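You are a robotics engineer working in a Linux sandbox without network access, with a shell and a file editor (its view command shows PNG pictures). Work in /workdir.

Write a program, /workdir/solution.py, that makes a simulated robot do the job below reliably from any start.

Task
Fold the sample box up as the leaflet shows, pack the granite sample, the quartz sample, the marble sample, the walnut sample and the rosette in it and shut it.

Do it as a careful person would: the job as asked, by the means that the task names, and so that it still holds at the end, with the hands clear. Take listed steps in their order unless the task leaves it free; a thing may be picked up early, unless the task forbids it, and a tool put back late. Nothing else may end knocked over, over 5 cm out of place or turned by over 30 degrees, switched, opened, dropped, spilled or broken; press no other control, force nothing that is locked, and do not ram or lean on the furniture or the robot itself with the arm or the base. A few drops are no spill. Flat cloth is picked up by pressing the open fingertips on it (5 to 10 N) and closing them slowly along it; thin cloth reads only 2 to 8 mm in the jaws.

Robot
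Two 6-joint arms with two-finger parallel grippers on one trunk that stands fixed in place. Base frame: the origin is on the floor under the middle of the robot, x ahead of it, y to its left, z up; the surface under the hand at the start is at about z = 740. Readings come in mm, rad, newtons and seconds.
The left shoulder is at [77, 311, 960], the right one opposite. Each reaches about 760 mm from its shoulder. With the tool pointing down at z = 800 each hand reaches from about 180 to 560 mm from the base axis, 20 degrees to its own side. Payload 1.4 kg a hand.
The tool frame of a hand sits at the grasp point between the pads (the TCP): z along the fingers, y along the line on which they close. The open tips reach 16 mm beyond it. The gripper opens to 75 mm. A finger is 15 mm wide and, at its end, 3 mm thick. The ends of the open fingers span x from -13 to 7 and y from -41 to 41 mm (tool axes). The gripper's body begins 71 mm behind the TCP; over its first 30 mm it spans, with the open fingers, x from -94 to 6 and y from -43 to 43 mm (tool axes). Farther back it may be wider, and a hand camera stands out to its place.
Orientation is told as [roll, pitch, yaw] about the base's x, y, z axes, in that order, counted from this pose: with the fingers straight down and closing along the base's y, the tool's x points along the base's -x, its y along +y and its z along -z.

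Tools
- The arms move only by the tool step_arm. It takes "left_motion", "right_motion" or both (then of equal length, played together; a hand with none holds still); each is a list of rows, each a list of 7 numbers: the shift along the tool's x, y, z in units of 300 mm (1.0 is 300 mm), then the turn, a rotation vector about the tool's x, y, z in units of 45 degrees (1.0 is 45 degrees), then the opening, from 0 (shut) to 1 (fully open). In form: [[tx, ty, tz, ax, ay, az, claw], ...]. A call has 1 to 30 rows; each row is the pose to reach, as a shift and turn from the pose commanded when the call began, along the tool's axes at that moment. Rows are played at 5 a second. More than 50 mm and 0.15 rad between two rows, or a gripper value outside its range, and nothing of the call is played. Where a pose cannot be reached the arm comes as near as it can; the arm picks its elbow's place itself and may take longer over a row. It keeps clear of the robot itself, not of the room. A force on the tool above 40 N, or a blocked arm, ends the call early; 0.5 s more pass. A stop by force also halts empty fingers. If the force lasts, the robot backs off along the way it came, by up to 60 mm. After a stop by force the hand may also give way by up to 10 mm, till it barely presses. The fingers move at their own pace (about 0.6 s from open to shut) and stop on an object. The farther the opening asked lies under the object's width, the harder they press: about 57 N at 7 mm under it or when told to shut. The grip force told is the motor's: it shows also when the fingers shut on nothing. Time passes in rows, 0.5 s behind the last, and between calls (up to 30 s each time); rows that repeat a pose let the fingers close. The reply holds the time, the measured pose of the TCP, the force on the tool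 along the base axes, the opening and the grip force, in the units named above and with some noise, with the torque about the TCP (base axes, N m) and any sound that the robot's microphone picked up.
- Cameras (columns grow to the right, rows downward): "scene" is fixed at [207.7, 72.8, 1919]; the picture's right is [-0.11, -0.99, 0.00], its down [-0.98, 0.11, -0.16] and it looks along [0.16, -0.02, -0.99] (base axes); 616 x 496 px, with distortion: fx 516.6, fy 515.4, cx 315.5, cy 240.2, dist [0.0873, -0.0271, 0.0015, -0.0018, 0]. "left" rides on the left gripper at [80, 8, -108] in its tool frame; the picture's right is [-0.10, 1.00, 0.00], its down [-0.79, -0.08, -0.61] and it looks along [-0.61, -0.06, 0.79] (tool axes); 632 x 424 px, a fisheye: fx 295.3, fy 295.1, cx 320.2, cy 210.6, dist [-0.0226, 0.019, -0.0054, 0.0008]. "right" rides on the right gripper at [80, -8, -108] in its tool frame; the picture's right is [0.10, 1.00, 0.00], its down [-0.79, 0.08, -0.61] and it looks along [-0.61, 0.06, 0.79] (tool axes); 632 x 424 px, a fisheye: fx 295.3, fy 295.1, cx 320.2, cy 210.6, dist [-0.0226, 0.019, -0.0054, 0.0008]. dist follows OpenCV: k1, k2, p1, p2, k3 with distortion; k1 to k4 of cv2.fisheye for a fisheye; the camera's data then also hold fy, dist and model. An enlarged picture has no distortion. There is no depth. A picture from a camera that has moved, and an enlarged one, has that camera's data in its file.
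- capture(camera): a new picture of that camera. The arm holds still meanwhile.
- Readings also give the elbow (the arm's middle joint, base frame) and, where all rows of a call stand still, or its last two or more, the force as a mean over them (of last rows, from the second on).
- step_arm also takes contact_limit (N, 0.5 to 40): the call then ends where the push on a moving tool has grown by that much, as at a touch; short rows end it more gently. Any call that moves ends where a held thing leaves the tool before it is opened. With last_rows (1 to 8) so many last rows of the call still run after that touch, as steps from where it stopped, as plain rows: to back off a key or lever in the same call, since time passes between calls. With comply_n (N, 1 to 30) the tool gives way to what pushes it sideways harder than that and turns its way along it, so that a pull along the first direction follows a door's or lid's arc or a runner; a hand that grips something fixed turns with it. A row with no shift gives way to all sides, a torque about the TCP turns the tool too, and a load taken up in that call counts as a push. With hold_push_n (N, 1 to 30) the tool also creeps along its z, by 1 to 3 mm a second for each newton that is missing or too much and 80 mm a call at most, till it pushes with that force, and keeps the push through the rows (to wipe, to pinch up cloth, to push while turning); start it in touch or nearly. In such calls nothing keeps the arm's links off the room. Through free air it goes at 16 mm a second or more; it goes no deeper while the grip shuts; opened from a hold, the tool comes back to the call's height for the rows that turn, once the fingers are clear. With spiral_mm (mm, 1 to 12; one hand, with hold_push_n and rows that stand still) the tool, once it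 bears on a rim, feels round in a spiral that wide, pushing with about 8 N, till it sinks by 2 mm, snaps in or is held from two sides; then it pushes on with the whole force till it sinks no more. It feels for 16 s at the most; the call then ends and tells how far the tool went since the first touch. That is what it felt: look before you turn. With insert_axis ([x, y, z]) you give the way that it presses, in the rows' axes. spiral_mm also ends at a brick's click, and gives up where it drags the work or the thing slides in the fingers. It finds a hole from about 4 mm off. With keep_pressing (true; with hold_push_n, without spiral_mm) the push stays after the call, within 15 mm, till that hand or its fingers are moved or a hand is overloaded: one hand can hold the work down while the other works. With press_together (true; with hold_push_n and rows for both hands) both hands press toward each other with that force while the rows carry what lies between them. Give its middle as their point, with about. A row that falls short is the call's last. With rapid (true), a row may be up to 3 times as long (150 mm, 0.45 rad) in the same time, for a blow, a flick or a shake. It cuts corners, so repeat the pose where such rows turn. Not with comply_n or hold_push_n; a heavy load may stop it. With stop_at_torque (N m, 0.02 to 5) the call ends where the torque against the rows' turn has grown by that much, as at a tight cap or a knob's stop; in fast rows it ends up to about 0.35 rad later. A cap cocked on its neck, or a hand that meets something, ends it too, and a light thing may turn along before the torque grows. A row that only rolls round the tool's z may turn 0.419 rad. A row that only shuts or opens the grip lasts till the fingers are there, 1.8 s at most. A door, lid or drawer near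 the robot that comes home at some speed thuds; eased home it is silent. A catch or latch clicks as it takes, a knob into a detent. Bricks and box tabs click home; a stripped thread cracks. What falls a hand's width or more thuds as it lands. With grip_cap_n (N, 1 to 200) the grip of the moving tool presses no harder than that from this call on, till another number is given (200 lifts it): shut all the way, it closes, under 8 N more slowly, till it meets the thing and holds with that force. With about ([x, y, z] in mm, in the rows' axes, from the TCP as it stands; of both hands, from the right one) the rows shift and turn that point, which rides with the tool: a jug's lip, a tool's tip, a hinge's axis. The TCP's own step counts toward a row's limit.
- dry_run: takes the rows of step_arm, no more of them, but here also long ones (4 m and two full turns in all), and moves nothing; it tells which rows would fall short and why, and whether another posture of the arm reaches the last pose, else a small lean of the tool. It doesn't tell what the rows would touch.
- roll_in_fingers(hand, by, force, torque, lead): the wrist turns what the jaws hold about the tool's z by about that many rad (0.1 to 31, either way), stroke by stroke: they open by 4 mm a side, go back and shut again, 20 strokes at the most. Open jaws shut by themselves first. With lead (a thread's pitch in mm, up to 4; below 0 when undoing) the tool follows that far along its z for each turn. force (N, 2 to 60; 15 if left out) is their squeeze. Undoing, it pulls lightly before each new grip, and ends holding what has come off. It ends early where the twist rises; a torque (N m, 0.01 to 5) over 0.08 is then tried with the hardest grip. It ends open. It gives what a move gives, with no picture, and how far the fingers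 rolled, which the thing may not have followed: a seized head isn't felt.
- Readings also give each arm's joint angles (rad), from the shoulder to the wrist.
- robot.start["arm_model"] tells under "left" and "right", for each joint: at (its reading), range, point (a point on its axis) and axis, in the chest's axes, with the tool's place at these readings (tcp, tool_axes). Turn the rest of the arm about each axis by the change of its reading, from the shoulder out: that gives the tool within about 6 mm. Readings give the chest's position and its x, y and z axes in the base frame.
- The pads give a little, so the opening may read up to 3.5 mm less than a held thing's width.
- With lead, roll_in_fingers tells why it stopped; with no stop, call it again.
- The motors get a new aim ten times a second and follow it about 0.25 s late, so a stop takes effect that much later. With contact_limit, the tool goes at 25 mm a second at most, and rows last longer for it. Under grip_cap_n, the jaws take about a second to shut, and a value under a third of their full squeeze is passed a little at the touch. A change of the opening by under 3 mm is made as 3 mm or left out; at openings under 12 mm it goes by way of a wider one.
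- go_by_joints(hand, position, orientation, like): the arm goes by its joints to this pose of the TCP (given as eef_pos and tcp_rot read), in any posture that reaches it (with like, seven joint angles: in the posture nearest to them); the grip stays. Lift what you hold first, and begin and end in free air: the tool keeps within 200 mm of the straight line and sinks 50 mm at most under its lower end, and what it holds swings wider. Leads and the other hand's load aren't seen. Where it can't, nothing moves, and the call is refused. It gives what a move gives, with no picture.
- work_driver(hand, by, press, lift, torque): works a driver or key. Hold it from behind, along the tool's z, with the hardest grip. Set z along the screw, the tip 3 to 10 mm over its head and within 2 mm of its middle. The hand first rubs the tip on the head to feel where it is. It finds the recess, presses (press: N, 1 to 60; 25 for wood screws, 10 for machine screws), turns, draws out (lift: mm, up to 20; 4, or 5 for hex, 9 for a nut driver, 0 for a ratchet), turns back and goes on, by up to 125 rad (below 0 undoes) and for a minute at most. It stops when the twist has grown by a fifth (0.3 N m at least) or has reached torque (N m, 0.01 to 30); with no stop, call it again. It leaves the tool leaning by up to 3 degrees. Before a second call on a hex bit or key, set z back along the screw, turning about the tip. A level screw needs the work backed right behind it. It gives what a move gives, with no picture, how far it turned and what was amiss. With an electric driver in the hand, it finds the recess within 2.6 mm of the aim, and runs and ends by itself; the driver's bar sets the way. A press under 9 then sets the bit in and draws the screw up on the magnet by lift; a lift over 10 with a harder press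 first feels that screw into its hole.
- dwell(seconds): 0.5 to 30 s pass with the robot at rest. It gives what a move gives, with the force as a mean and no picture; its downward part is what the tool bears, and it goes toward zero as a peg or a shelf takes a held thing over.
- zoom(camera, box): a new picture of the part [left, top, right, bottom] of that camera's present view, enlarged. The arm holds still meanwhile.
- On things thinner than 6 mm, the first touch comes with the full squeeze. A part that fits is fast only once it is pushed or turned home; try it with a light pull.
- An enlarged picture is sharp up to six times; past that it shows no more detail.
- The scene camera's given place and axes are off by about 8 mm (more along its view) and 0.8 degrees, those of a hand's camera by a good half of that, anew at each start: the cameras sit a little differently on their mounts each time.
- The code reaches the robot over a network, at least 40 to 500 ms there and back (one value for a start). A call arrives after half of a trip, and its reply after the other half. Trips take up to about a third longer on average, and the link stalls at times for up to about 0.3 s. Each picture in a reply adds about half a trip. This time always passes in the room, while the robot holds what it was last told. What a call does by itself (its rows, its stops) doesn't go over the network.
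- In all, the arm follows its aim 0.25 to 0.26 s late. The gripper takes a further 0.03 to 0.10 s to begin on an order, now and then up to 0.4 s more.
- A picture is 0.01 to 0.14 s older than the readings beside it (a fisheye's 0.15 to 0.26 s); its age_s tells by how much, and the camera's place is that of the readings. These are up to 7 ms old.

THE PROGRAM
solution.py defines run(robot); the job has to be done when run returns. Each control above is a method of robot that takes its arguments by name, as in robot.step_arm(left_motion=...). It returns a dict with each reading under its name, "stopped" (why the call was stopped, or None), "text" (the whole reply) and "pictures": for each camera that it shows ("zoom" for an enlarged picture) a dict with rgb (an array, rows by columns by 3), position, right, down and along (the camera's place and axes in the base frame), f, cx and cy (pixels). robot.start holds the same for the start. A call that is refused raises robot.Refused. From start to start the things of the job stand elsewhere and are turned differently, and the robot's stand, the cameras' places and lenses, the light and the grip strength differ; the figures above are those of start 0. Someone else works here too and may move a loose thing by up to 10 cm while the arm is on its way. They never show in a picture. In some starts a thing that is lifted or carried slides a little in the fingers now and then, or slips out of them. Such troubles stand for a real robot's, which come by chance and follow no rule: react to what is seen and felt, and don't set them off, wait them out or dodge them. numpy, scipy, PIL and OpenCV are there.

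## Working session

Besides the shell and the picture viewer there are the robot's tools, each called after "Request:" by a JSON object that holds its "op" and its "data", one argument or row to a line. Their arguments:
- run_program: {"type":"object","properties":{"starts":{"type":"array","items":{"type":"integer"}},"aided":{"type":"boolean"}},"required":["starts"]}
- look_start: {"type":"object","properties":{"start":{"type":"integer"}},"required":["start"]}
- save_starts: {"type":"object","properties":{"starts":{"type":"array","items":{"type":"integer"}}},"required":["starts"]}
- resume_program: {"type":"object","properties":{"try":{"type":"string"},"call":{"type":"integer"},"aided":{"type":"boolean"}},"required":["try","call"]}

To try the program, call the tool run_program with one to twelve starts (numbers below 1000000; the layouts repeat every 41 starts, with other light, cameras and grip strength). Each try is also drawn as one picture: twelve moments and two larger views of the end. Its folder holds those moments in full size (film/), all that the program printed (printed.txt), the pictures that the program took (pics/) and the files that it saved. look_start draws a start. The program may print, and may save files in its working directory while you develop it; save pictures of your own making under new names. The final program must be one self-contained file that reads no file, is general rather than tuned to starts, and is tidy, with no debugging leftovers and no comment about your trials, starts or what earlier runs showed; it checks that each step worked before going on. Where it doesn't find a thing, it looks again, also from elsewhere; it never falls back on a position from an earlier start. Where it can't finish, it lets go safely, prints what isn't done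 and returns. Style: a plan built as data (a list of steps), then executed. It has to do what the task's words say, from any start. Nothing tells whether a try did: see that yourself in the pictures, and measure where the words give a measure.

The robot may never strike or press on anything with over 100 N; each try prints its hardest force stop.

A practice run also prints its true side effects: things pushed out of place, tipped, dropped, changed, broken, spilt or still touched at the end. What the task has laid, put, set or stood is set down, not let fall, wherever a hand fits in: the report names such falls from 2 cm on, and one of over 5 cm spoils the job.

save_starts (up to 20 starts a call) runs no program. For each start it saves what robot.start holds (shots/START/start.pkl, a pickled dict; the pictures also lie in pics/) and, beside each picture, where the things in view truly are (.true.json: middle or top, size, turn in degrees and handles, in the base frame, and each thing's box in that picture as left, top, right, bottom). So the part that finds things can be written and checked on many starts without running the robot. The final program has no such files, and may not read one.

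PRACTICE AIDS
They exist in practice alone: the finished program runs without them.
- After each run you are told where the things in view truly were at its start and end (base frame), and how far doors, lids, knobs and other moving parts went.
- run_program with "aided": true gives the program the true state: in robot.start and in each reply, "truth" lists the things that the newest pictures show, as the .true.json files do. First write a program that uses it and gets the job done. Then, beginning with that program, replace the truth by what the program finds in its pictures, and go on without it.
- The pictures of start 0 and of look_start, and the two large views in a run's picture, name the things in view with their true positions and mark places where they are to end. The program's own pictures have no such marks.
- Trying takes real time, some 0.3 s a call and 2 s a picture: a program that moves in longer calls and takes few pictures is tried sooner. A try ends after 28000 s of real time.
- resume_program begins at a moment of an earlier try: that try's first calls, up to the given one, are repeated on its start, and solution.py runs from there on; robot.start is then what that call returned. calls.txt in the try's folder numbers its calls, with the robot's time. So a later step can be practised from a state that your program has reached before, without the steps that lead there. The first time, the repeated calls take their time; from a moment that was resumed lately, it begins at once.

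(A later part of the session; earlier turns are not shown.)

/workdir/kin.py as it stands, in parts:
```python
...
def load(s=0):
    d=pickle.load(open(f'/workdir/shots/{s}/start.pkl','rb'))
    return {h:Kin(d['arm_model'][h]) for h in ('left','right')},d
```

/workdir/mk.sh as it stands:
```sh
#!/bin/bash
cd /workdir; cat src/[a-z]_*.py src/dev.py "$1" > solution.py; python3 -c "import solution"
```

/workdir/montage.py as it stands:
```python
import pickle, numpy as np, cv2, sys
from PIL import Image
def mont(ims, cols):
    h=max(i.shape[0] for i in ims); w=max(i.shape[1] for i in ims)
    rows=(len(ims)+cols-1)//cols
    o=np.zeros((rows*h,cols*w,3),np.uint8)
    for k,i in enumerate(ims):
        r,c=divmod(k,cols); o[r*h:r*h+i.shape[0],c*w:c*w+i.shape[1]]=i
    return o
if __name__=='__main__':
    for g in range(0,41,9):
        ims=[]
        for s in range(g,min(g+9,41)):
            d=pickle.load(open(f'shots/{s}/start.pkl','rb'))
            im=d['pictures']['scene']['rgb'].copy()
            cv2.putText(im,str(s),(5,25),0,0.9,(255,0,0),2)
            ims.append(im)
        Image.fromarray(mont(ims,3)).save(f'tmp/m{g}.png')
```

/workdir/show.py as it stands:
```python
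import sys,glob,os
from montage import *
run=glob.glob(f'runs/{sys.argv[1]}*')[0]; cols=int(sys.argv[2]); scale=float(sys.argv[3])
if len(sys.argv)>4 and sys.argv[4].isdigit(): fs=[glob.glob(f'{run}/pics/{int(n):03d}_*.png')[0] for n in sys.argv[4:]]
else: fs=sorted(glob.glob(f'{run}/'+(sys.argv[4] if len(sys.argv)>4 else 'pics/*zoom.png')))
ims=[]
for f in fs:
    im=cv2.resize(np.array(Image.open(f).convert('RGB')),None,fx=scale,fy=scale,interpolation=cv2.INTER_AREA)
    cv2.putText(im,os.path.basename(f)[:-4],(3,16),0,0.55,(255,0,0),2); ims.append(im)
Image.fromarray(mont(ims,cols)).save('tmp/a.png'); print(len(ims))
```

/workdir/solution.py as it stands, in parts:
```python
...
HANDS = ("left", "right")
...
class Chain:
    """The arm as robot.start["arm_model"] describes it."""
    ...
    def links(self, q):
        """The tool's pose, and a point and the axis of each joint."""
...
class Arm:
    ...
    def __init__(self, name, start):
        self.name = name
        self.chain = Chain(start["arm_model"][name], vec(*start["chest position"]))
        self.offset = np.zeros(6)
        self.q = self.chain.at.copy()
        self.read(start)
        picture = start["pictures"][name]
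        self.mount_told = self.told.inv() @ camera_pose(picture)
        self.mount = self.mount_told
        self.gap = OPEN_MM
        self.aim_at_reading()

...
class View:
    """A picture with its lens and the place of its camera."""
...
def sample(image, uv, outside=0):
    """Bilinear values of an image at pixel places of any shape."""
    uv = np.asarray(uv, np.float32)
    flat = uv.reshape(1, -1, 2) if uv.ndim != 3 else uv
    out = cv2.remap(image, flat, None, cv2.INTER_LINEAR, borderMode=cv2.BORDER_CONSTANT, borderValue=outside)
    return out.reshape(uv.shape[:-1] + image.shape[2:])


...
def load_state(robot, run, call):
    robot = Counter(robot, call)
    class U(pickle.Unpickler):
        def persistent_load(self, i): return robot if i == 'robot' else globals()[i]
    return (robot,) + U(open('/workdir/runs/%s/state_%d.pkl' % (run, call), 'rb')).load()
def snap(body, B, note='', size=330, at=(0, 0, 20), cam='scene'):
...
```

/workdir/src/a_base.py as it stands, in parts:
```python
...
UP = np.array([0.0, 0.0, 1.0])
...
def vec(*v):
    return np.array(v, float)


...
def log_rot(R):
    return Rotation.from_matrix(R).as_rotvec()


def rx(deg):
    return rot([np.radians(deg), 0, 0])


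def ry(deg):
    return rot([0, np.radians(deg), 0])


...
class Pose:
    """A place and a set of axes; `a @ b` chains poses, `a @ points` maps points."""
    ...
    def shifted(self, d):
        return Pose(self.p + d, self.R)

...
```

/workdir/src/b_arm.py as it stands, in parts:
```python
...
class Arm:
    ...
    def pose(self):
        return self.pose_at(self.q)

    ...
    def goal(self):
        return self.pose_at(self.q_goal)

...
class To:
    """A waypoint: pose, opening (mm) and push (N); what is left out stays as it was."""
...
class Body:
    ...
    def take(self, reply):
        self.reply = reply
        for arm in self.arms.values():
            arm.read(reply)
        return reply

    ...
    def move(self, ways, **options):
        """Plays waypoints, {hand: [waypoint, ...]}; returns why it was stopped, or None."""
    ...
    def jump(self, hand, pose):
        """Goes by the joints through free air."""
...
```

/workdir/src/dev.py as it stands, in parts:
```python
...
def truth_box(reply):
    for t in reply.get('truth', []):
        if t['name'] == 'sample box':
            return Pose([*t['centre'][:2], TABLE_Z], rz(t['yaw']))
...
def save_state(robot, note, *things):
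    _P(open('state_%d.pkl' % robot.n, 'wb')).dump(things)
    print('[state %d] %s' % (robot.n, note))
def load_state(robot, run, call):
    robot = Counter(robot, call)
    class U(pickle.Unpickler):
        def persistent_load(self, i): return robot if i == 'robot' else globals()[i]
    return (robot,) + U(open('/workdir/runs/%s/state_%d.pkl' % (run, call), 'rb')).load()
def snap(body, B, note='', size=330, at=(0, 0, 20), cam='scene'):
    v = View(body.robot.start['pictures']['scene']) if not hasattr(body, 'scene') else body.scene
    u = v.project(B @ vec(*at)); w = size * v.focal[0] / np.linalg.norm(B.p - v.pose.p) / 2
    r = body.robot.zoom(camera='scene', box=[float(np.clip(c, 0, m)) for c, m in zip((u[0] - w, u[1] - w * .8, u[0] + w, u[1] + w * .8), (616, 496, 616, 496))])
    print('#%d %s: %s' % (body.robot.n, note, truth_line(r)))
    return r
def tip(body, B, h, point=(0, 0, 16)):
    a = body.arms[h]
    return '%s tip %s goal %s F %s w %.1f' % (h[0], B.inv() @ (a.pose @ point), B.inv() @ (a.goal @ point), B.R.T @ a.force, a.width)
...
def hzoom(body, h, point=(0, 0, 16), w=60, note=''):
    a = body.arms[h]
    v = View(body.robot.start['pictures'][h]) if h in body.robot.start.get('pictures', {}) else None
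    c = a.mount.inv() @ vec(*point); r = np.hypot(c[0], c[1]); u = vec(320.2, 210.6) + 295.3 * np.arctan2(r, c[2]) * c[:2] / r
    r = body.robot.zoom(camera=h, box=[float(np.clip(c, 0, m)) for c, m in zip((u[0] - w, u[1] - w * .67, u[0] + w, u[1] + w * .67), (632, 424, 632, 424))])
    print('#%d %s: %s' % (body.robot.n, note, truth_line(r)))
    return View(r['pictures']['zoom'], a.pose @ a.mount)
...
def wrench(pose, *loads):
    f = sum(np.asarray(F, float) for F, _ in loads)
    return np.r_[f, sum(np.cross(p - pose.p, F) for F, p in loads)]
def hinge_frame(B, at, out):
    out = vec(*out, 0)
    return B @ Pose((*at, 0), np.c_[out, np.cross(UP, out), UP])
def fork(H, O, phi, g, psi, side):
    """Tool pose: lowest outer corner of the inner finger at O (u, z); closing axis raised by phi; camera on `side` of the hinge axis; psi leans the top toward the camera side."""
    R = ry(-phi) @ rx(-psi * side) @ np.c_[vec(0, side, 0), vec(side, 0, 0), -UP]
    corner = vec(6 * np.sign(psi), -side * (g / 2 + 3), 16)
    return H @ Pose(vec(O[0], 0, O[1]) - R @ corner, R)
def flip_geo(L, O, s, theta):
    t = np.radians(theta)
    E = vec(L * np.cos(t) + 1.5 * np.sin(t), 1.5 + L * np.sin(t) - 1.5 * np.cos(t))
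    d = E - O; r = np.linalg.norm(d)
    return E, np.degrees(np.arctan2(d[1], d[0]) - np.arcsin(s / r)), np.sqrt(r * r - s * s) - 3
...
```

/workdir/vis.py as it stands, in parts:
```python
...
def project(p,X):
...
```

```bash
cd /workdir
cat vis.py; python3 - <<'EOF'
import sys; sys.path.insert(0,'/workdir')
from solution import *
from PIL import Image
ims=[]
for s in range(41):
    st=pickle.load(open(f'shots/{s}/start.pkl','rb'))
    v=View(st['pictures']['scene'])
    X,Y=np.meshgrid(np.arange(900,0,-5.),np.arange(500,-700,-5.),indexing='ij')
    im=sample(v.rgb,v.project(np.stack([X,Y,X*0+740],-1))).copy()
    for x in (200,400,600): cv2.line(im,(0,(900-x)//5),(8,(900-x)//5),(255,0,0),1); im[(900-x)//5,::6]=(255,0,0)
    im[::6,100]=(255,0,0)
    cv2.putText(im,str(s),(2,12),0,0.45,(0,255,255),1); ims.append(im)
ims+= [ims[0]*0]
Image.fromarray(np.vstack([np.hstack(ims[i:i+7]) for i in range(0,42,7)])).save('tmp/a.png')
EOF
```

```text
import json, numpy as np, cv2
from PIL import Image
def loadpic(f):
    p=json.load(open(f[:-4]+'.json')); p={k:(np.array(v) if isinstance(v,list) else v) for k,v in p.items()}
    p['rgb']=np.array(Image.open(f).convert('RGB')); return p
def project(p,X):
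    d=np.asarray(X,float)-p['position']
    x,y,z=d@p['right'],d@p['down'],d@p['along']
    m=p.get('model'); k=p.get('dist')
    if m=='fisheye':
        r=np.hypot(x,y)+1e-9; th=np.arctan2(r,z); t2=th*th
        s=th*(1+t2*(k[0]+t2*(k[1]+t2*(k[2]+t2*k[3]))))/r; a,b=x*s,y*s
    else:
        a,b=x/z,y/z
        if m=='radial':
            r2=a*a+b*b; s=1+r2*(k[0]+r2*(k[1]+r2*k[4]))
            a,b=a*s+2*k[2]*a*b+k[3]*(r2+2*a*a),b*s+k[2]*(r2+2*b*b)+2*k[3]*a*b
    return np.stack([p['cx']+p['f']*a,p['cy']+p.get('fy',p['f'])*b],-1)
def ortho(p,o,ex,ey,xr,yr,s=4,grid=10):
    xs=np.arange(xr[0],xr[1],1/s); ys=np.arange(yr[0],yr[1],1/s)
    X=np.array(o)+xs[None,:,None]*np.array(ex)+ys[:,None,None]*np.array(ey)
    uv=project(p,X).astype(np.float32)
    im=cv2.remap(p['rgb'],uv[...,0],uv[...,1],cv2.INTER_CUBIC)
    if grid:
        ov=im.copy()
        for x in range(int(np.ceil(xr[0]/grid))*grid,int(xr[1]),grid):
            u=int(round((x-xr[0])*s)); cv2.line(ov,(u,0),(u,len(ys)),(255,0,0) if x==0 else (0,255,255),1)
            if x%(2*grid)==0: cv2.putText(im,str(x),(u-10,12),0,0.4,(255,255,0),1);cv2.putText(ov,str(x),(u-10,12),0,0.4,(255,255,0),1)
        for y in range(int(np.ceil(yr[0]/grid))*grid,int(yr[1]),grid):
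            v=int(round((y-yr[0])*s)); cv2.line(ov,(0,v),(len(xs),v),(255,0,0) if y==0 else (0,255,255),1)
            if y%(2*grid)==0: cv2.putText(im,str(y),(0,v+4),0,0.4,(255,255,0),1);cv2.putText(ov,str(y),(0,v+4),0,0.4,(255,255,0),1)
        im=cv2.addWeighted(im,0.7,ov,0.3,0)
    return im
```

View /workdir/tmp/a.png

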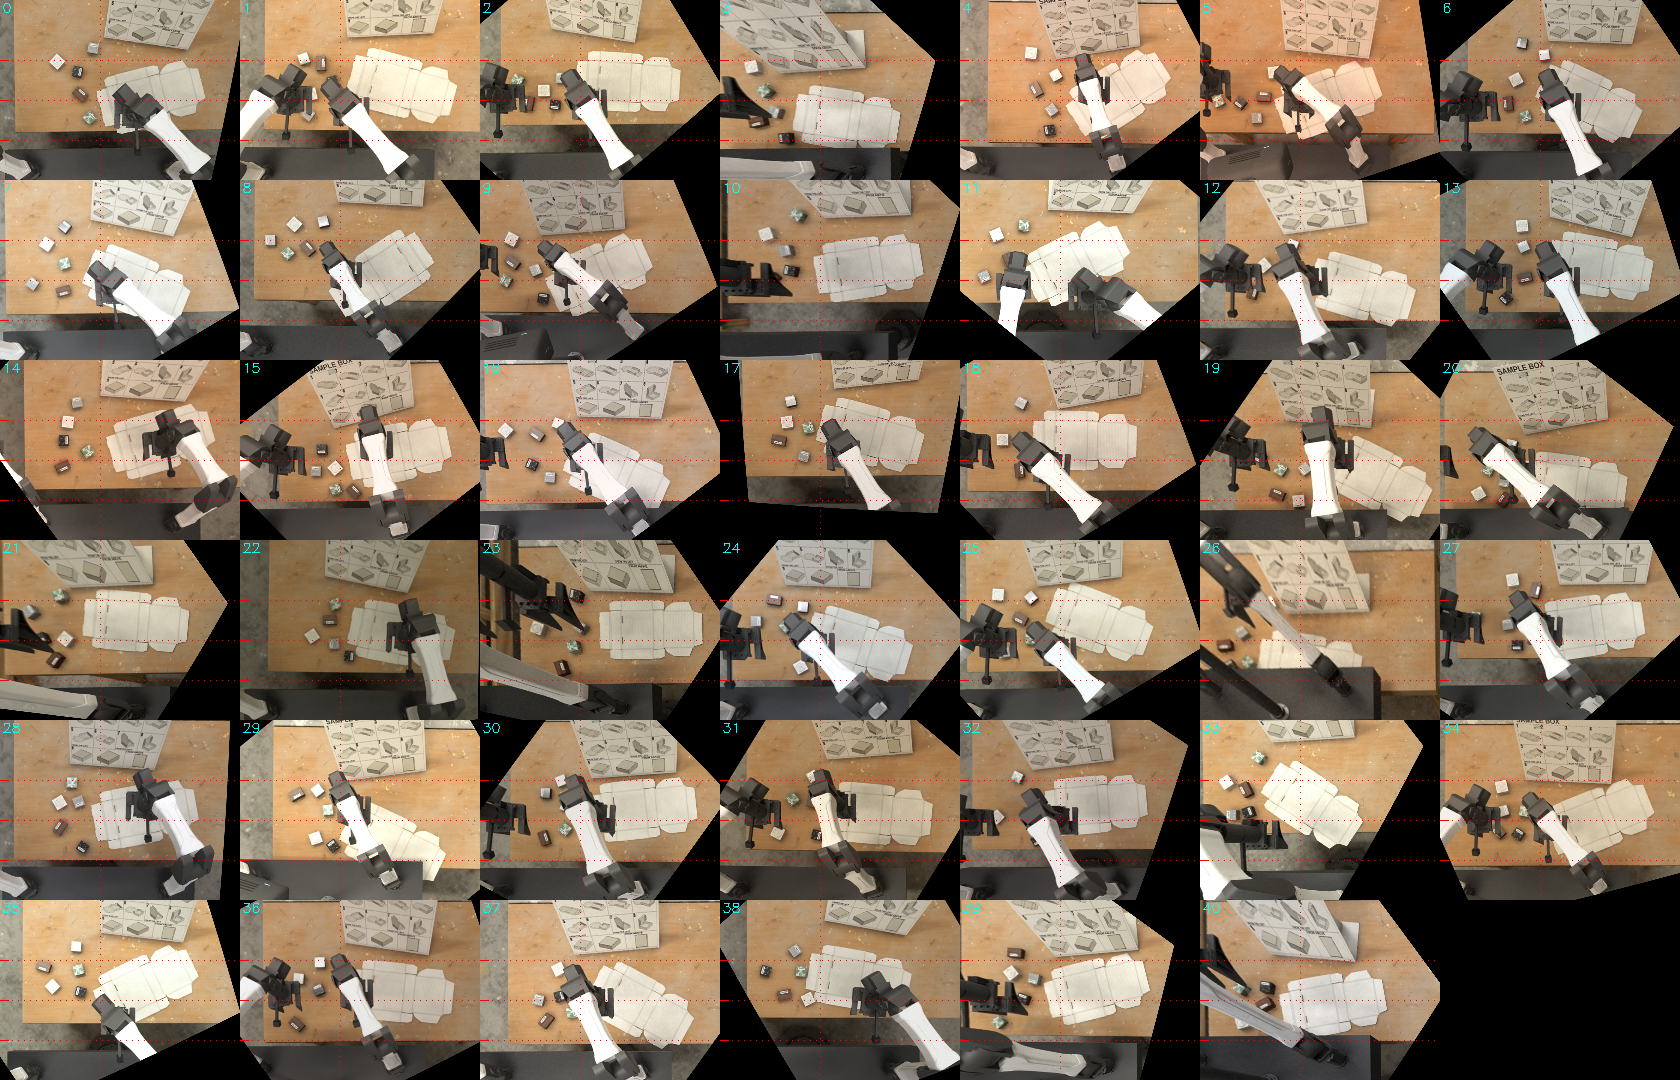

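```bash
cd /workdir
cat >> src/dev.py <<'EOF'
def flip1(body, h, H, L, side, psi, top, c=4.0, cap=18, down=26, f_max=6.0, step=14):
    arm = body.arms[h]
    O = vec(-c, 3)
    P = lambda phi, g, dz=0, du=0: fork(H, O + (du, dz), phi, g, psi, side)
    pt = lambda p: H @ vec(p[0], 0, p[1])
    E, phi0, g0 = flip_geo(L, O, 0, 0)
    T = P(phi0, g0 + 6)
    body.move({h: [To(P(phi0, g0 + 6, 8, -2), gap=g0 + 6), To(P(phi0, g0 + 6, -1, -2), speed=50), To(push=wrench(T, (-UP * (down - 10), pt(O)), (-UP * 7, pt(E))), speed=100)]})
    body.move({h: [To(gap=0)]}, grip_cap_n=cap)
    print('set', tip(body, H, h), body.reply[h + '_grip_force'], 'g0 %.1f' % g0)
    O = O + (g0 - arm.width, 0)
    th0 = 0
    for k, th1 in enumerate(np.linspace(0, top, int(np.ceil(top / step)) + 1)[1:]):
        way = []
        for th in np.linspace(th0, th1, 3)[1:]:
            E, phi, g = flip_geo(L, O, 0, th); T = P(phi, g)
            f = H.R @ vec(-np.sin(np.radians(th)), 0, np.cos(np.radians(th))) * min(th / 22, 1) * f_max
            way.append(To(T, push=wrench(T, (-UP * down - f, pt(O)), (f, pt(E)))))
        body.move({h: way}, grip_cap_n=cap + (k + 1) % 2); th0 = th1
        print(th1, tip(body, H, h), body.reply[h + '_grip_force'], 'g %.1f' % g, body.reply[h + '_wrist_torque'])
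    hzoom(body, h, w=150, note='top')
    body.move({h: [To(T, gap=g + 12, push=wrench(T, (-UP * 8, pt(O))), rows=2), To(P(phi, g + 12, 2), push=(0, 0, 0)), To(P(phi, g + 12, 30))]}, grip_cap_n=200)
def pinch_pose(H, edge, lean, s, g, psi, side):
    """The outer pad touches `edge` (u, z) s mm from its tip; lean > 0 is outward."""
    R = ry(lean) @ rx(-psi * side) @ np.c_[vec(0, side, 0), vec(side, 0, 0), -UP]
    return H @ Pose(vec(edge[0], 0, edge[1]) - R @ vec(0, side * g / 2, 16 - s), R)
def pinch_up(body, h, H, L, side, psi, rest, lean, top=120, s_max=28):
    arm = body.arms[h]
    edge = lambda th: flip_geo(L, vec(0, 0), 0, th)[0]
    E = edge(rest)
    lean = min(lean, 90 - rest)
    s = min((E[1] - 3 * np.sin(np.radians(lean)) - 0.5) / np.cos(np.radians(lean)), s_max)
    need = lambda th: s * np.tan(np.radians(90 - lean - th)) + 3 / np.cos(np.radians(90 - lean - th))
    g0 = min(need(rest) + 12, 75)
    P = lambda th, g, du=0, dz=0, lean=lean: pinch_pose(H, edge(th) + (du, dz), lean, s, g, psi, side)
    body.move({h: [To(P(rest, g0, 8, 25), gap=g0), To(P(rest, g0, 5), speed=80), To(P(rest, need(rest)), gap=need(rest), rows=2)]})
    print('s %.1f' % s, tip(body, H, h)); hzoom(body, h, w=150, note='forked')
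    way = [To(P(th, need(th)), gap=need(th) - 2) for th in np.linspace(rest, 90 - lean, 9)[1:]]
    body.move({h: way + [To(gap=0)]})
    print(tip(body, H, h), body.reply[h + '_grip_force']); hzoom(body, h, w=150, note='pinched')
    body.move({h: [To(P(th, 3, lean=90 - th), push=(0, 0, -4)) for th in np.linspace(90 - lean, top, 8)[1:]] + [To(rows=2)]})
    print(tip(body, H, h), body.reply[h + '_wrist_torque'], np.degrees(log_rot(arm.pose.R @ arm.goal.R.T))); hzoom(body, h, w=150, note='over')
    body.move({h: [To(P(th, 3, lean=90 - th), push=(0, 0, 0)) for th in (105, 95, 85)] + [To(gap=24), To(P(85, 3, 3, 45, lean=5))]})
EOF
cat > exp/e6.py <<'EOF'
def run(robot):
    robot, body, B = load_state(robot, '009_start39', 46)
    h, side, psi, L = 'right', -1, 0, 51.3
    H = hinge_frame(B, (96.5, 20), (1, 0))
    body.jump(h, fork(H, (-6, 70), 0, 60, psi, side))
    flip1(body, h, H, L, side, psi, 42)
    r = snap(body, B, 'flipped', 250, (100, 0, 20))
    save_state(robot, 'flipped', body, B)
    rest = [t['now'] for t in r['truth'] if t['name'].endswith('right side')][0]
    if rest > 9:
        pinch_up(body, h, H, L, side, psi, rest, 15, 125)
        snap(body, B, 'done', 250, (100, 0, 20))
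        save_state(robot, 'done', body, B)
EOF
./mk.sh exp/e6.py
```

```text
(no output)
```

Request:
{"op": "resume_program", "data": {
  "try": "009_start39",
  "call": 46,
  "aided": true
}}

```text
start 39: the program ran to its end; ended at 78 s after 17 calls; force stops 0; side effects: none; picture: runs/025_start39/film.png
truly, at the start (base frame, mm): sample box middle [420.0, -113.0, 741.0], turned -165.0 degrees; granite sample middle [377.0, 186.0, 750.0], turned 70.0 degrees; sample box inside top [420.0, -114.0, 743.0], turned -165.0 degrees; quartz sample middle [477.0, 130.0, 750.0], turned -102.0 degrees; marble sample middle [259.0, 308.0, 750.0], turned 135.0 degrees; walnut sample middle [607.0, 226.0, 749.0], turned -94.0 degrees; rosette middle [506.0, 245.0, 750.0], turned -142.0 degrees; sample box right front ear middle [275.0, -39.0, 741.0], turned to -0.0 degrees (shut 90.0, open 0.0); sample box inner wall middle [378.0, 47.0, 741.0], turned to -0.0 degrees (shut 90.0, open 0.0); sample box right side middle [301.0, -143.0, 741.0], turned to 0.0 degrees (shut 90.0, open 0.0); sample box front wall middle [393.0, -9.0, 741.0], turned to -0.0 degrees (shut 90.0, open 0.0); sample box wall top middle [386.0, 19.0, 741.0], turned to -0.0 degrees (shut 90.0, open 0.0); sample box left front ear middle [511.0, 22.0, 741.0], turned to -0.0 degrees (shut 90.0, open 0.0); sample box right back ear middle [328.0, -246.0, 741.0], turned to 0.0 degrees (shut 90.0, open 0.0); sample box back wall middle [447.0, -216.0, 741.0], turned to -0.0 degrees (shut 90.0, open 0.0); sample box left side middle [538.0, -82.0, 741.0], turned to 0.0 degrees (shut 90.0, open 0.0)
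truly, at the end (base frame, mm): sample box middle [425.0, -110.0, 742.0], turned -165.0 degrees; granite sample middle [377.0, 186.0, 750.0], turned 70.0 degrees; sample box inside top [426.0, -111.0, 743.0], turned -165.0 degrees; quartz sample middle [477.0, 130.0, 750.0], turned -102.0 degrees; marble sample middle [259.0, 308.0, 750.0], turned 135.0 degrees; walnut sample middle [607.0, 226.0, 749.0], turned -94.0 degrees; rosette middle [506.0, 245.0, 750.0], turned -142.0 degrees; sample box right side middle [320.0, -137.0, 764.0], turned to 62.7 degrees (shut 90.0, open 0.0); sample box right back ear middle [348.0, -240.0, 764.0], turned to 0.0 degrees (shut 90.0, open 0.0); sample box right front ear middle [293.0, -33.0, 764.0], turned to 0.0 degrees (shut 90.0, open 0.0); sample box back wall middle [452.0, -213.0, 742.0], turned to -0.0 degrees (shut 90.0, open 0.0); sample box front wall middle [398.0, -6.0, 742.0], turned to 0.3 degrees (shut 90.0, open 0.0); sample box wall top middle [391.0, 22.0, 742.0], turned to -0.0 degrees (shut 90.0, open 0.0); sample box right lid wing middle [371.0, -343.0, 742.0], turned to 0.1 degrees (shut 90.0, open 0.0); sample box inner wall middle [383.0, 50.0, 742.0], turned to 0.0 degrees (shut 90.0, open 0.0); sample box lid middle [478.0, -312.0, 741.0], turned to 0.0 degrees (shut 90.0, open 0.0)
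truly, parts that move: sample box right front ear turns from 90 (shut) to 0 (open) degrees: -0 at the start, -0 to -0 on the way, 0 at the end; sample box inner wall turns from 90 (shut) to 0 (open) degrees: -0 at the start, -0 to -0 on the way, 0 at the end; sample box right side turns from 90 (shut) to 0 (open) degrees: 0 at the start, 0 to 121.7 on the way, 62.7 at the end; sample box front wall turns from 90 (shut) to 0 (open) degrees: -0 at the start, -0 to 0.3 on the way, 0.3 at the end; sample box wall top turns from 90 (shut) to 0 (open) degrees: -0 at the start, -0 to -0 on the way, -0 at the end; sample box left front ear turns from 90 (shut) to 0 (open) degrees: -0 at the start, -0 to -0 on the way, -0 at the end; sample box right back ear turns from 90 (shut) to 0 (open) degrees: 0 at the start, 0 to 0 on the way, 0 at the end; sample box back wall turns from 90 (shut) to 0 (open) degrees: -0 at the start, -0 to 0.3 on the way, -0 at the end
set r tip [33.4  1.3 -2.3] goal [26.1 -0.   0.3] F [ 0.1  1.3 22.6] w 51.2 15.5 g0 52.4
14.0 r tip [29.1  1.4  4.7] goal [25.1 -0.   8. ] F [ 1.5  1.3 24.1] w 50.8 15.8 g 50.8 [0.38, -0.79, 0.09]
28.0 r tip [24.9  2.4  9.9] goal [23.  -0.  14.2] F [-0.  -0.4 23.9] w 47.0 13.6 g 50.2 [0.17, -0.49, 0.03]
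42.0 r tip [20.7  2.6 14.1] goal [19.3 -0.  19.8] F [ 3.8  1.5 24. ] w 46.3 15.5 g 49.6 [0.26, -0.5, -0.15]
#53 top: box [419, -113, 741] y-165 t0 RS=40
#55 flipped: box [419, -113, 742] y-165 t0 RS=15
[state 55] flipped
s 12.3 r tip [34.1  0.6  3.7] goal [33.5 -0.   4.8] F [-0.5 -0.1  1.5] w 27.4
#57 forked: box [421, -112, 742] y-166 t0 RS=14
r tip [ 5.7 -0.9 41.1] goal [10.1  0.  39.1] F [ 1.4 -0.6  0.5] w 3.7 17.7
#59 pinched: box [430, -106, 744] y-165 t2 RS=64
r tip [-28.1   0.9  33.4] goal [-22.4  -0.   33.4] F [4.8 0.3 5.7] w 2.6 [-0.01, -0.07, 0.05] [ 0.2 -1.6  0.2]
#61 over: box [427, -108, 741] y-165 t0 RS=122 LS=1
#63 done: box [425, -110, 742] y-165 t0 RS=63
[state 63] done
```

```bash
cd /workdir && python3 show.py 025 3 0.6
```

```text
6
```

View /workdir/tmp/a.png

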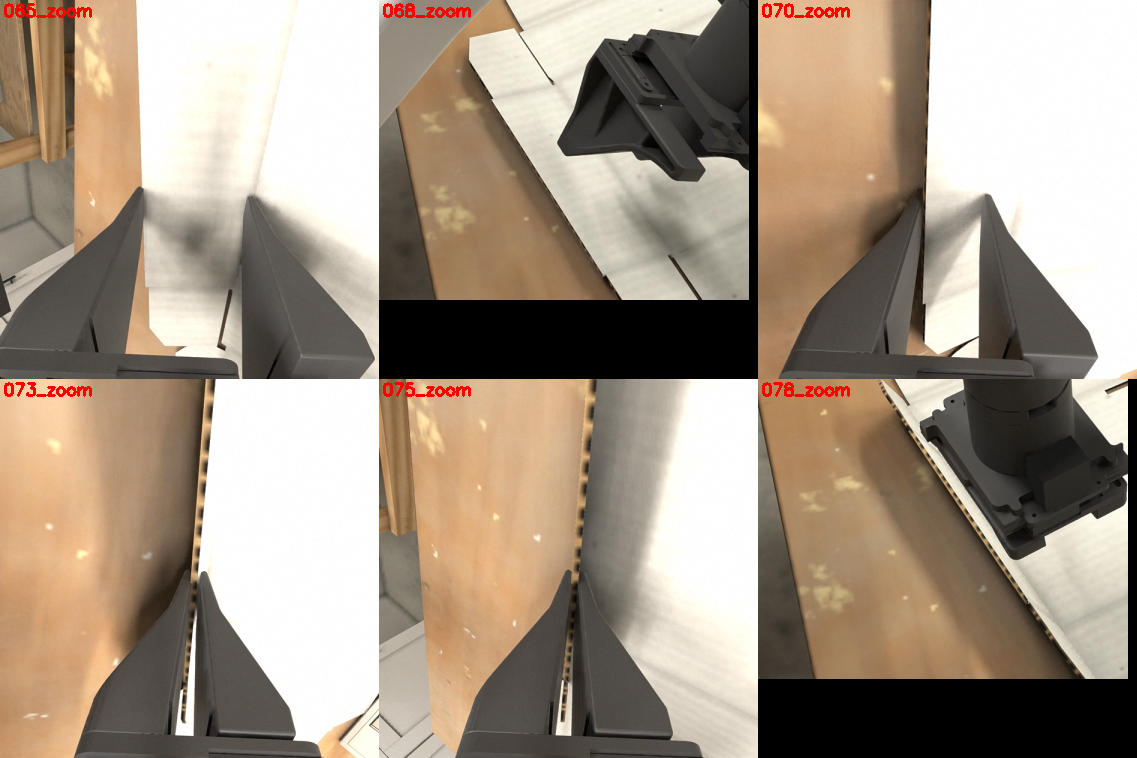

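```bash
cd /workdir && cat >> src/dev.py <<'EOF'
def now(r, name):
    return [t['now'] for t in r['truth'] if t['name'] == 'sample box ' + name][0]
def overfold(body, h, H, L, side, psi, rest, top=125, hold=0, s=25, back=None):
    arm = body.arms[h]
    edge = lambda th: flip_geo(L, vec(0, 0), 0, th)[0]
    P = lambda th, g=3, out=0: pinch_pose(H, edge(th), 90 - th, s - out, g, psi, side)
    body.move({h: [To(P(rest, 3, 45), gap=24), To(P(rest)), To(gap=0)]})
    body.move({h: [To(P(th), push=(0, 0, -3)) for th in np.linspace(rest, top, 8)[1:]] + [To(rows=2)]})
    if hold: body.take(body.robot.dwell(seconds=hold))
    print(tip(body, H, h), body.reply[h + '_wrist_torque']); hzoom(body, h, w=150, note='over')
    back = back or rest + 10
    body.move({h: [To(P(th), push=(0, 0, 0)) for th in np.linspace(top, back, 6)[1:]] + [To(gap=24), To(P(back, 3, 45))]})
EOF
cat > exp/e6.py <<'EOF'
def run(robot):
    robot, body, B = load_state(robot, '025_start39', 63)
    h, side, psi, L = 'right', -1, 0, 51.3
    rest = 63; B = B.shifted(vec(5, 3, 0))
    for hold in (0, 0, 20):
        H = hinge_frame(B, (96.5, 20), (1, 0))
        overfold(body, h, H, L, side, psi, rest, hold=hold)
        r = snap(body, B, 'done', 250, (100, 0, 20)); rest = now(r, 'right side'); B = Pose(truth_box(r).p, B.R)
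    save_state(robot, 'done', body, B)
EOF
./mk.sh exp/e6.py
```

```text
(no output)
```

Request:
{"op": "resume_program", "data": {
  "try": "025_start39",
  "call": 63,
  "aided": true
}}

```text
start 39: the program ran to its end; ended at 128 s after 16 calls; force stops 0; side effects: none; picture: runs/026_start39/film.png
truly, at the start (base frame, mm): sample box middle [420.0, -113.0, 741.0], turned -165.0 degrees; granite sample middle [377.0, 186.0, 750.0], turned 70.0 degrees; sample box inside top [420.0, -114.0, 743.0], turned -165.0 degrees; quartz sample middle [477.0, 130.0, 750.0], turned -102.0 degrees; marble sample middle [259.0, 308.0, 750.0], turned 135.0 degrees; walnut sample middle [607.0, 226.0, 749.0], turned -94.0 degrees; rosette middle [506.0, 245.0, 750.0], turned -142.0 degrees; sample box right front ear middle [275.0, -39.0, 741.0], turned to -0.0 degrees (shut 90.0, open 0.0); sample box inner wall middle [378.0, 47.0, 741.0], turned to -0.0 degrees (shut 90.0, open 0.0); sample box right side middle [301.0, -143.0, 741.0], turned to 0.0 degrees (shut 90.0, open 0.0); sample box front wall middle [393.0, -9.0, 741.0], turned to -0.0 degrees (shut 90.0, open 0.0); sample box wall top middle [386.0, 19.0, 741.0], turned to -0.0 degrees (shut 90.0, open 0.0); sample box left front ear middle [511.0, 22.0, 741.0], turned to -0.0 degrees (shut 90.0, open 0.0); sample box right back ear middle [328.0, -246.0, 741.0], turned to 0.0 degrees (shut 90.0, open 0.0); sample box back wall middle [447.0, -216.0, 741.0], turned to -0.0 degrees (shut 90.0, open 0.0); sample box left side middle [538.0, -82.0, 741.0], turned to 0.0 degrees (shut 90.0, open 0.0)
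truly, at the end (base frame, mm): sample box middle [431.0, -110.0, 742.0], turned -165.0 degrees; granite sample middle [377.0, 186.0, 750.0], turned 70.0 degrees; sample box inside top [432.0, -112.0, 743.0], turned -165.0 degrees; quartz sample middle [477.0, 130.0, 750.0], turned -102.0 degrees; marble sample middle [259.0, 308.0, 750.0], turned 135.0 degrees; walnut sample middle [607.0, 226.0, 749.0], turned -94.0 degrees; rosette middle [506.0, 245.0, 750.0], turned -142.0 degrees; sample box right side middle [331.0, -136.0, 766.0], turned to 73.8 degrees (shut 90.0, open 0.0); sample box right back ear middle [358.0, -239.0, 766.0], turned to 0.0 degrees (shut 90.0, open 0.0); sample box right front ear middle [304.0, -32.0, 766.0], turned to 0.0 degrees (shut 90.0, open 0.0); sample box back wall middle [458.0, -214.0, 742.0], turned to -0.0 degrees (shut 90.0, open 0.0); sample box front wall middle [404.0, -6.0, 742.0], turned to 0.2 degrees (shut 90.0, open 0.0); sample box right lid wing middle [377.0, -344.0, 742.0], turned to 0.1 degrees (shut 90.0, open 0.0); sample box wall top middle [397.0, 22.0, 742.0], turned to -0.0 degrees (shut 90.0, open 0.0); sample box inner wall middle [390.0, 49.0, 742.0], turned to -0.0 degrees (shut 90.0, open 0.0); sample box lid middle [484.0, -312.0, 741.0], turned to 0.0 degrees (shut 90.0, open 0.0)
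truly, parts that move: sample box right front ear turns from 90 (shut) to 0 (open) degrees: -0 at the start, -0 to -0 on the way, 0 at the end; sample box inner wall turns from 90 (shut) to 0 (open) degrees: -0 at the start, -0 to -0 on the way, -0 at the end; sample box right side turns from 90 (shut) to 0 (open) degrees: 0 at the start, 0 to 124.6 on the way, 73.8 at the end; sample box front wall turns from 90 (shut) to 0 (open) degrees: -0 at the start, -0 to 0.3 on the way, 0.2 at the end; sample box wall top turns from 90 (shut) to 0 (open) degrees: -0 at the start, -0 to -0 on the way, -0 at the end; sample box left front ear turns from 90 (shut) to 0 (open) degrees: -0 at the start, -0 to -0 on the way, -0 at the end; sample box right back ear turns from 90 (shut) to 0 (open) degrees: 0 at the start, 0 to 0 on the way, 0 at the end; sample box back wall turns from 90 (shut) to 0 (open) degrees: -0 at the start, -0.2 to 0.3 on the way, -0 at the end
r tip [-15.8  -0.4  22.3] goal [-15.1  -0.   23. ] F [ 5.  -0.5  3.3] w 2.2 [-0.05, -0.07, 0.03]
#66 over: box [426, -109, 741] y-165 t0 RS=124 LS=1
#68 done: box [426, -110, 742] y-166 t0 RS=67
r tip [-15.3  -0.8  22.3] goal [-15.1  -0.   23. ] F [ 5.6 -0.   2.7] w 2.2 [0.05, 0.01, 0.03]
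#71 over: box [428, -107, 742] y-165 t0 RS=124 LS=1
#73 done: box [429, -110, 742] y-165 t0 RS=70
r tip [-14.5  -0.7  22.4] goal [-15.1  -0.   23. ] F [ 2.5 -0.4  3.4] w 2.2 [-0.07, -0.12, 0.03]
#77 over: box [430, -109, 741] y-165 t0 RS=125 LS=1
#79 done: box [431, -110, 742] y-165 t0 RS=74
[state 79] done
```

```bash
cd /workdir
python3 - <<'EOF'
import sys; sys.path.insert(0,'/workdir')
from solution import *
np.set_printoptions(precision=2)
for s in (39,3):
  st=pickle.load(open(f'shots/{s}/start.pkl','rb'))
  print(st['chest position'],st['chest axes'])
  for h in HANDS:
    c=Chain(st['arm_model'][h],vec(*st['chest position']))
    T,P,A=c.links(vec(0,0,0,0,np.pi/2,0))
    if s==39 or h=='right': print(h,np.degrees(c.range).T); print(np.c_[P,A*100]); print(T.p,T.R.ravel())
EOF
python3 -c "
import pickle
st=pickle.load(open('/workdir/shots/39/start.pkl','rb')); print([k for k in st]); print(st['text'][-900:])"
```

```text
[-0.0, 0.0, 959.9] [[1.0, 0.0, 0.0], [0.0, 1.0, 0.0], [0.0, 0.0, 1.0]]
left [[-148.  -88.    2.  -88.    2. -118.]
 [ 173.  118.  175.   88.  178.  118.]]
[[  60.    300.    919.      0.      0.   -100.  ]
 [  79.99  299.93  959.9    -0.01  100.      0.  ]
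 [  79.96  300.   1223.93   -0.01  100.      0.  ]
 [  20.02  299.97 1468.97   -0.01  100.     -0.  ]
 [ -19.49  300.   1542.97 -100.     -0.01    0.  ]
 [  19.99  299.99 1578.27   -0.      0.   -100.  ]]
[  63.96  300.02 1709.31] [ 1. -0.  0.  0.  1. -0. -0.  0.  1.]
right [[-148.  -88.    2.  -88.    2. -118.]
 [ 173.  118.  175.   88.  178.  118.]]
[[  60.   -300.    919.      0.      0.    100.  ]
 [  80.02 -299.98  959.9     0.    100.      0.  ]
 [  80.01 -299.92 1223.88    0.    100.     -0.  ]
 [  19.95 -300.   1468.86    0.    100.      0.  ]
 [ -19.5  -300.01 1542.93  100.     -0.     -0.  ]
 [  19.94 -299.98 1578.16    0.01   -0.01  100.  ]]
[  63.96 -300.03 1709.16] [ 1.  0.  0. -0.  1. -0. -0.  0.  1.]
[0.1, -0.2, 960.0] [[1.0, 0.0, 0.0], [0.0, 1.0, 0.0], [0.0, 0.0, 1.0]]
right [[-148.  -88.    2.  -88.    2. -118.]
 [ 173.  118.  175.   88.  178.  118.]]
[[  60.1  -300.2   919.1     0.      0.    100.  ]
 [  80.11 -300.13  960.     -0.    100.      0.  ]
 [  80.09 -300.16 1223.97   -0.    100.      0.  ]
 [  20.03 -300.24 1468.99   -0.    100.     -0.  ]
 [ -19.44 -300.25 1543.01  100.      0.      0.01]
 [  20.02 -300.23 1578.29   -0.      0.01  100.  ]]
[  64.03 -300.21 1709.29] [ 1. -0. -0.  0.  1.  0.  0. -0.  1.]
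['stopped', 'text', 'time_s', 'left_eef_pos', 'left_tcp_rot', 'left_wrist_force', 'left_wrist_torque', 'left_gripper_width', 'left_grip_force', 'left_joint angles', 'left_elbow', 'right_eef_pos', 'right_tcp_rot', 'right_wrist_force', 'right_wrist_torque', 'right_gripper_width', 'right_grip_force', 'right_joint angles', 'right_elbow', 'chest position', 'chest axes', 'pictures', 'arm_model']
time_s: 0.0
left_eef_pos: [340.0, 200.6, 951.3]
left_tcp_rot: [-0.004, 0.002, 0.0]
left_wrist_force: [0.2, 0.5, -0.4]
left_wrist_torque: [0.0, -0.02, 0.04]
left_gripper_width: 75.0
left_grip_force: 0.1
left_joint angles: [0.297, 0.26, 0.0, 1.646, 1.236, 1.567, 0.297]
left_elbow: [143.9, 273.9, 1215.0]
right_eef_pos: [271.1, -27.7, 983.5]
right_tcp_rot: [0.004, 0.005, 0.002]
right_wrist_force: [-0.3, -0.9, -0.4]
right_wrist_torque: [0.02, 0.0, 0.02]
right_gripper_width: 75.0
right_grip_force: 0.1
right_joint angles: [0.817, 0.396, 0.0, 1.335, 1.412, 1.566, 0.813]
right_elbow: [143.8, -211.1, 1204.2]
chest position: [-0.0, 0.0, 959.9]
chest axes: [[1.0, 0.0, 0.0], [0.0, 1.0, 0.0], [0.0, 0.0, 1.0]]
```

```bash
cd /workdir && cat >> src/dev.py <<'EOF'
def crease(body, h, H, L, side, psi, rest, tops, r=32.0, down=22, note=None):
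    arm = body.arms[h]
    pt = lambda p: H @ vec(p[0], 0, p[1])
    tipat = lambda th: vec(r * np.cos(np.radians(th)) + 1.5 * np.sin(np.radians(th)), 1.5 + r * np.sin(np.radians(th)) - 1.5 * np.cos(np.radians(th)))
    O = vec(-L - 8, 3)
    def geo(th):
        d = tipat(th) - O
        return np.degrees(np.arctan2(d[1], d[0])), np.linalg.norm(d) - 3
    P = lambda phi, g, dz=0: fork(H, O + (0, dz), phi, g, psi, side)
    phi0 = geo(90)[0]
    body.move({h: [To(P(phi0, 75, 50), gap=75), To(P(phi0, 75, 8)), To(P(phi0, 75, -1), speed=50), To(push=wrench(P(phi0, 75), (-UP * down, pt(O))))]})
    print('set', tip(body, H, h)); hzoom(body, h, w=150, note='set')
    th0 = 90
    for top in tops:
        way = []
        for th in np.arange(th0, top + 1, 5):
            phi, g = geo(th); T = P(phi, g)
            f = H.R @ vec(-np.sin(np.radians(th)), 0, np.cos(np.radians(th))) * 10
            way.append(To(T, gap=g, push=wrench(T, (-UP * (down - 8) - f * (1, 1, 0), pt(O)), (f, pt(tipat(th))))))
        body.move({h: way}); th0 = top
        print(top, tip(body, H, h), body.reply[h + '_grip_force'], body.reply[h + '_wrist_torque']); hzoom(body, h, w=150)
    body.move({h: [To(P(*geo(th)), gap=geo(th)[1], push=wrench(T, (-UP * 12, pt(O)))) for th in np.arange(top, 89, -10)] + [To(P(phi0, 75), gap=75, push=(0, 0, 0)), To(P(phi0, 75, 50))]})
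EOF
cat > exp/e6.py <<'EOF'
def run(robot):
    robot, body, B = load_state(robot, '026_start39', 79)
    h, side, psi, L = 'right', -1, 0, 51.3
    H = hinge_frame(B, (96.5, 20), (1, 0))
    crease(body, h, H, L, side, psi, 74, (120, 145, 170))
    r = snap(body, B, 'done', 250, (100, 0, 20))
    save_state(robot, 'done', body, B)
EOF
./mk.sh exp/e6.py
```

```text
(no output)
```

Request:
{"op": "resume_program", "data": {
  "try": "026_start39",
  "call": 79,
  "aided": true
}}

```text
start 39: the program ran to its end; ended at 142 s after 10 calls; force stops 0; side effects: none; picture: runs/027_start39/film.png
truly, at the start (base frame, mm): sample box middle [420.0, -113.0, 741.0], turned -165.0 degrees; granite sample middle [377.0, 186.0, 750.0], turned 70.0 degrees; sample box inside top [420.0, -114.0, 743.0], turned -165.0 degrees; quartz sample middle [477.0, 130.0, 750.0], turned -102.0 degrees; marble sample middle [259.0, 308.0, 750.0], turned 135.0 degrees; walnut sample middle [607.0, 226.0, 749.0], turned -94.0 degrees; rosette middle [506.0, 245.0, 750.0], turned -142.0 degrees; sample box right front ear middle [275.0, -39.0, 741.0], turned to -0.0 degrees (shut 90.0, open 0.0); sample box inner wall middle [378.0, 47.0, 741.0], turned to -0.0 degrees (shut 90.0, open 0.0); sample box right side middle [301.0, -143.0, 741.0], turned to 0.0 degrees (shut 90.0, open 0.0); sample box front wall middle [393.0, -9.0, 741.0], turned to -0.0 degrees (shut 90.0, open 0.0); sample box wall top middle [386.0, 19.0, 741.0], turned to -0.0 degrees (shut 90.0, open 0.0); sample box left front ear middle [511.0, 22.0, 741.0], turned to -0.0 degrees (shut 90.0, open 0.0); sample box right back ear middle [328.0, -246.0, 741.0], turned to 0.0 degrees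 (shut 90.0, open 0.0); sample box back wall middle [447.0, -216.0, 741.0], turned to -0.0 degrees (shut 90.0, open 0.0); sample box left side middle [538.0, -82.0, 741.0], turned to 0.0 degrees (shut 90.0, open 0.0)
truly, at the end (base frame, mm): sample box middle [429.0, -111.0, 742.0], turned -165.0 degrees; granite sample middle [377.0, 186.0, 750.0], turned 70.0 degrees; sample box inside top [429.0, -112.0, 743.0], turned -165.0 degrees; quartz sample middle [477.0, 130.0, 750.0], turned -102.0 degrees; marble sample middle [259.0, 308.0, 750.0], turned 135.0 degrees; sample box right side middle [327.0, -138.0, 765.0], turned to 69.2 degrees (shut 90.0, open 0.0); sample box right back ear middle [354.0, -241.0, 765.0], turned to 0.0 degrees (shut 90.0, open 0.0); sample box back wall middle [457.0, -214.0, 742.0], turned to 0.0 degrees (shut 90.0, open 0.0); sample box right front ear middle [299.0, -34.0, 765.0], turned to 0.0 degrees (shut 90.0, open 0.0); sample box front wall middle [402.0, -7.0, 742.0], turned to 0.2 degrees (shut 90.0, open 0.0); sample box wall top middle [394.0, 21.0, 742.0], turned to -0.0 degrees (shut 90.0, open 0.0); sample box left side middle [547.0, -79.0, 742.0], turned to 1.1 degrees (shut 90.0, open 0.0); sample box inner wall middle [387.0, 48.0, 742.0], turned to -0.0 degrees (shut 90.0, open 0.0); sample box lid middle [483.0, -313.0, 742.0], turned to -0.0 degrees (shut 90.0, open 0.0); sample box right lid wing middle [376.0, -345.0, 742.0], turned to 0.1 degrees (shut 90.0, open 0.0); sample box left back ear middle [574.0, -183.0, 742.0], turned to 0.1 degrees (shut 90.0, open 0.0)
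truly, parts that move: sample box right front ear turns from 90 (shut) to 0 (open) degrees: -0 at the start, -0 to -0 on the way, 0 at the end; sample box inner wall turns from 90 (shut) to 0 (open) degrees: -0 at the start, -0 to -0 on the way, -0 at the end; sample box right side turns from 90 (shut) to 0 (open) degrees: 0 at the start, 0 to 124.6 on the way, 69.2 at the end; sample box front wall turns from 90 (shut) to 0 (open) degrees: -0 at the start, -0 to 0.3 on the way, 0.2 at the end; sample box wall top turns from 90 (shut) to 0 (open) degrees: -0 at the start, -0 to -0 on the way, -0 at the end; sample box left front ear turns from 90 (shut) to 0 (open) degrees: -0 at the start, -0 to -0 on the way, -0 at the end; sample box right back ear turns from 90 (shut) to 0 (open) degrees: 0 at the start, 0 to 0 on the way, 0 at the end; sample box back wall turns from 90 (shut) to 0 (open) degrees: -0 at the start, -0.2 to -0 on the way, 0 at the end
set r tip [-23.4   2.3  15.5] goal [-23.1  -0.   20.2] F [-1.1 -1.2 22.1] w 74.2
#81 set: box [431, -110, 741] y-165 t0 RS=69 LS=1
120 r tip [-33.6   2.9  12.4] goal [-35.7  -0.   17.2] F [ 6.3 -0.2 18.9] w 49.3 0.1 [0.01, -0.34, 0.04]
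#83 : box [429, -111, 741] y-165 t0 RS=69 LS=1
145 r tip [-38.7   2.4   7.2] goal [-41.    0.   12.7] F [ 2.5  0.4 20.5] w 34.3 0.1 [0.11, -0.22, -0.1]
#85 : box [429, -111, 741] y-165 t0 RS=69 LS=1
170 r tip [-39.3   1.2   1.9] goal [-43.8   0.    6.1] F [-0.6  0.8 20. ] w 25.1 0.1 [0.17, -0.15, -0.01]
#87 : box [429, -111, 741] y-165 t0 RS=69 LS=1
#89 done: box [429, -111, 742] y-165 t0 RS=69 LS=1
[state 89] done
```

```bash
cd /workdir && sed -i 's/    O = vec(-L - 8, 3)/    O = vec(-L + 6, 3)/; s/def crease(body, h, H, L, side, psi, rest, tops, r=32.0/def crease(body, h, H, L, side, psi, rest, tops, r=30.0/; s/phi0 = geo(90)\[0\]/phi0 = 18/' src/dev.py && sed -i 's/(120, 145, 170)/(120, 140, 160)/' exp/e6.py && ./mk.sh exp/e6.py
```

```text
(no output)
```

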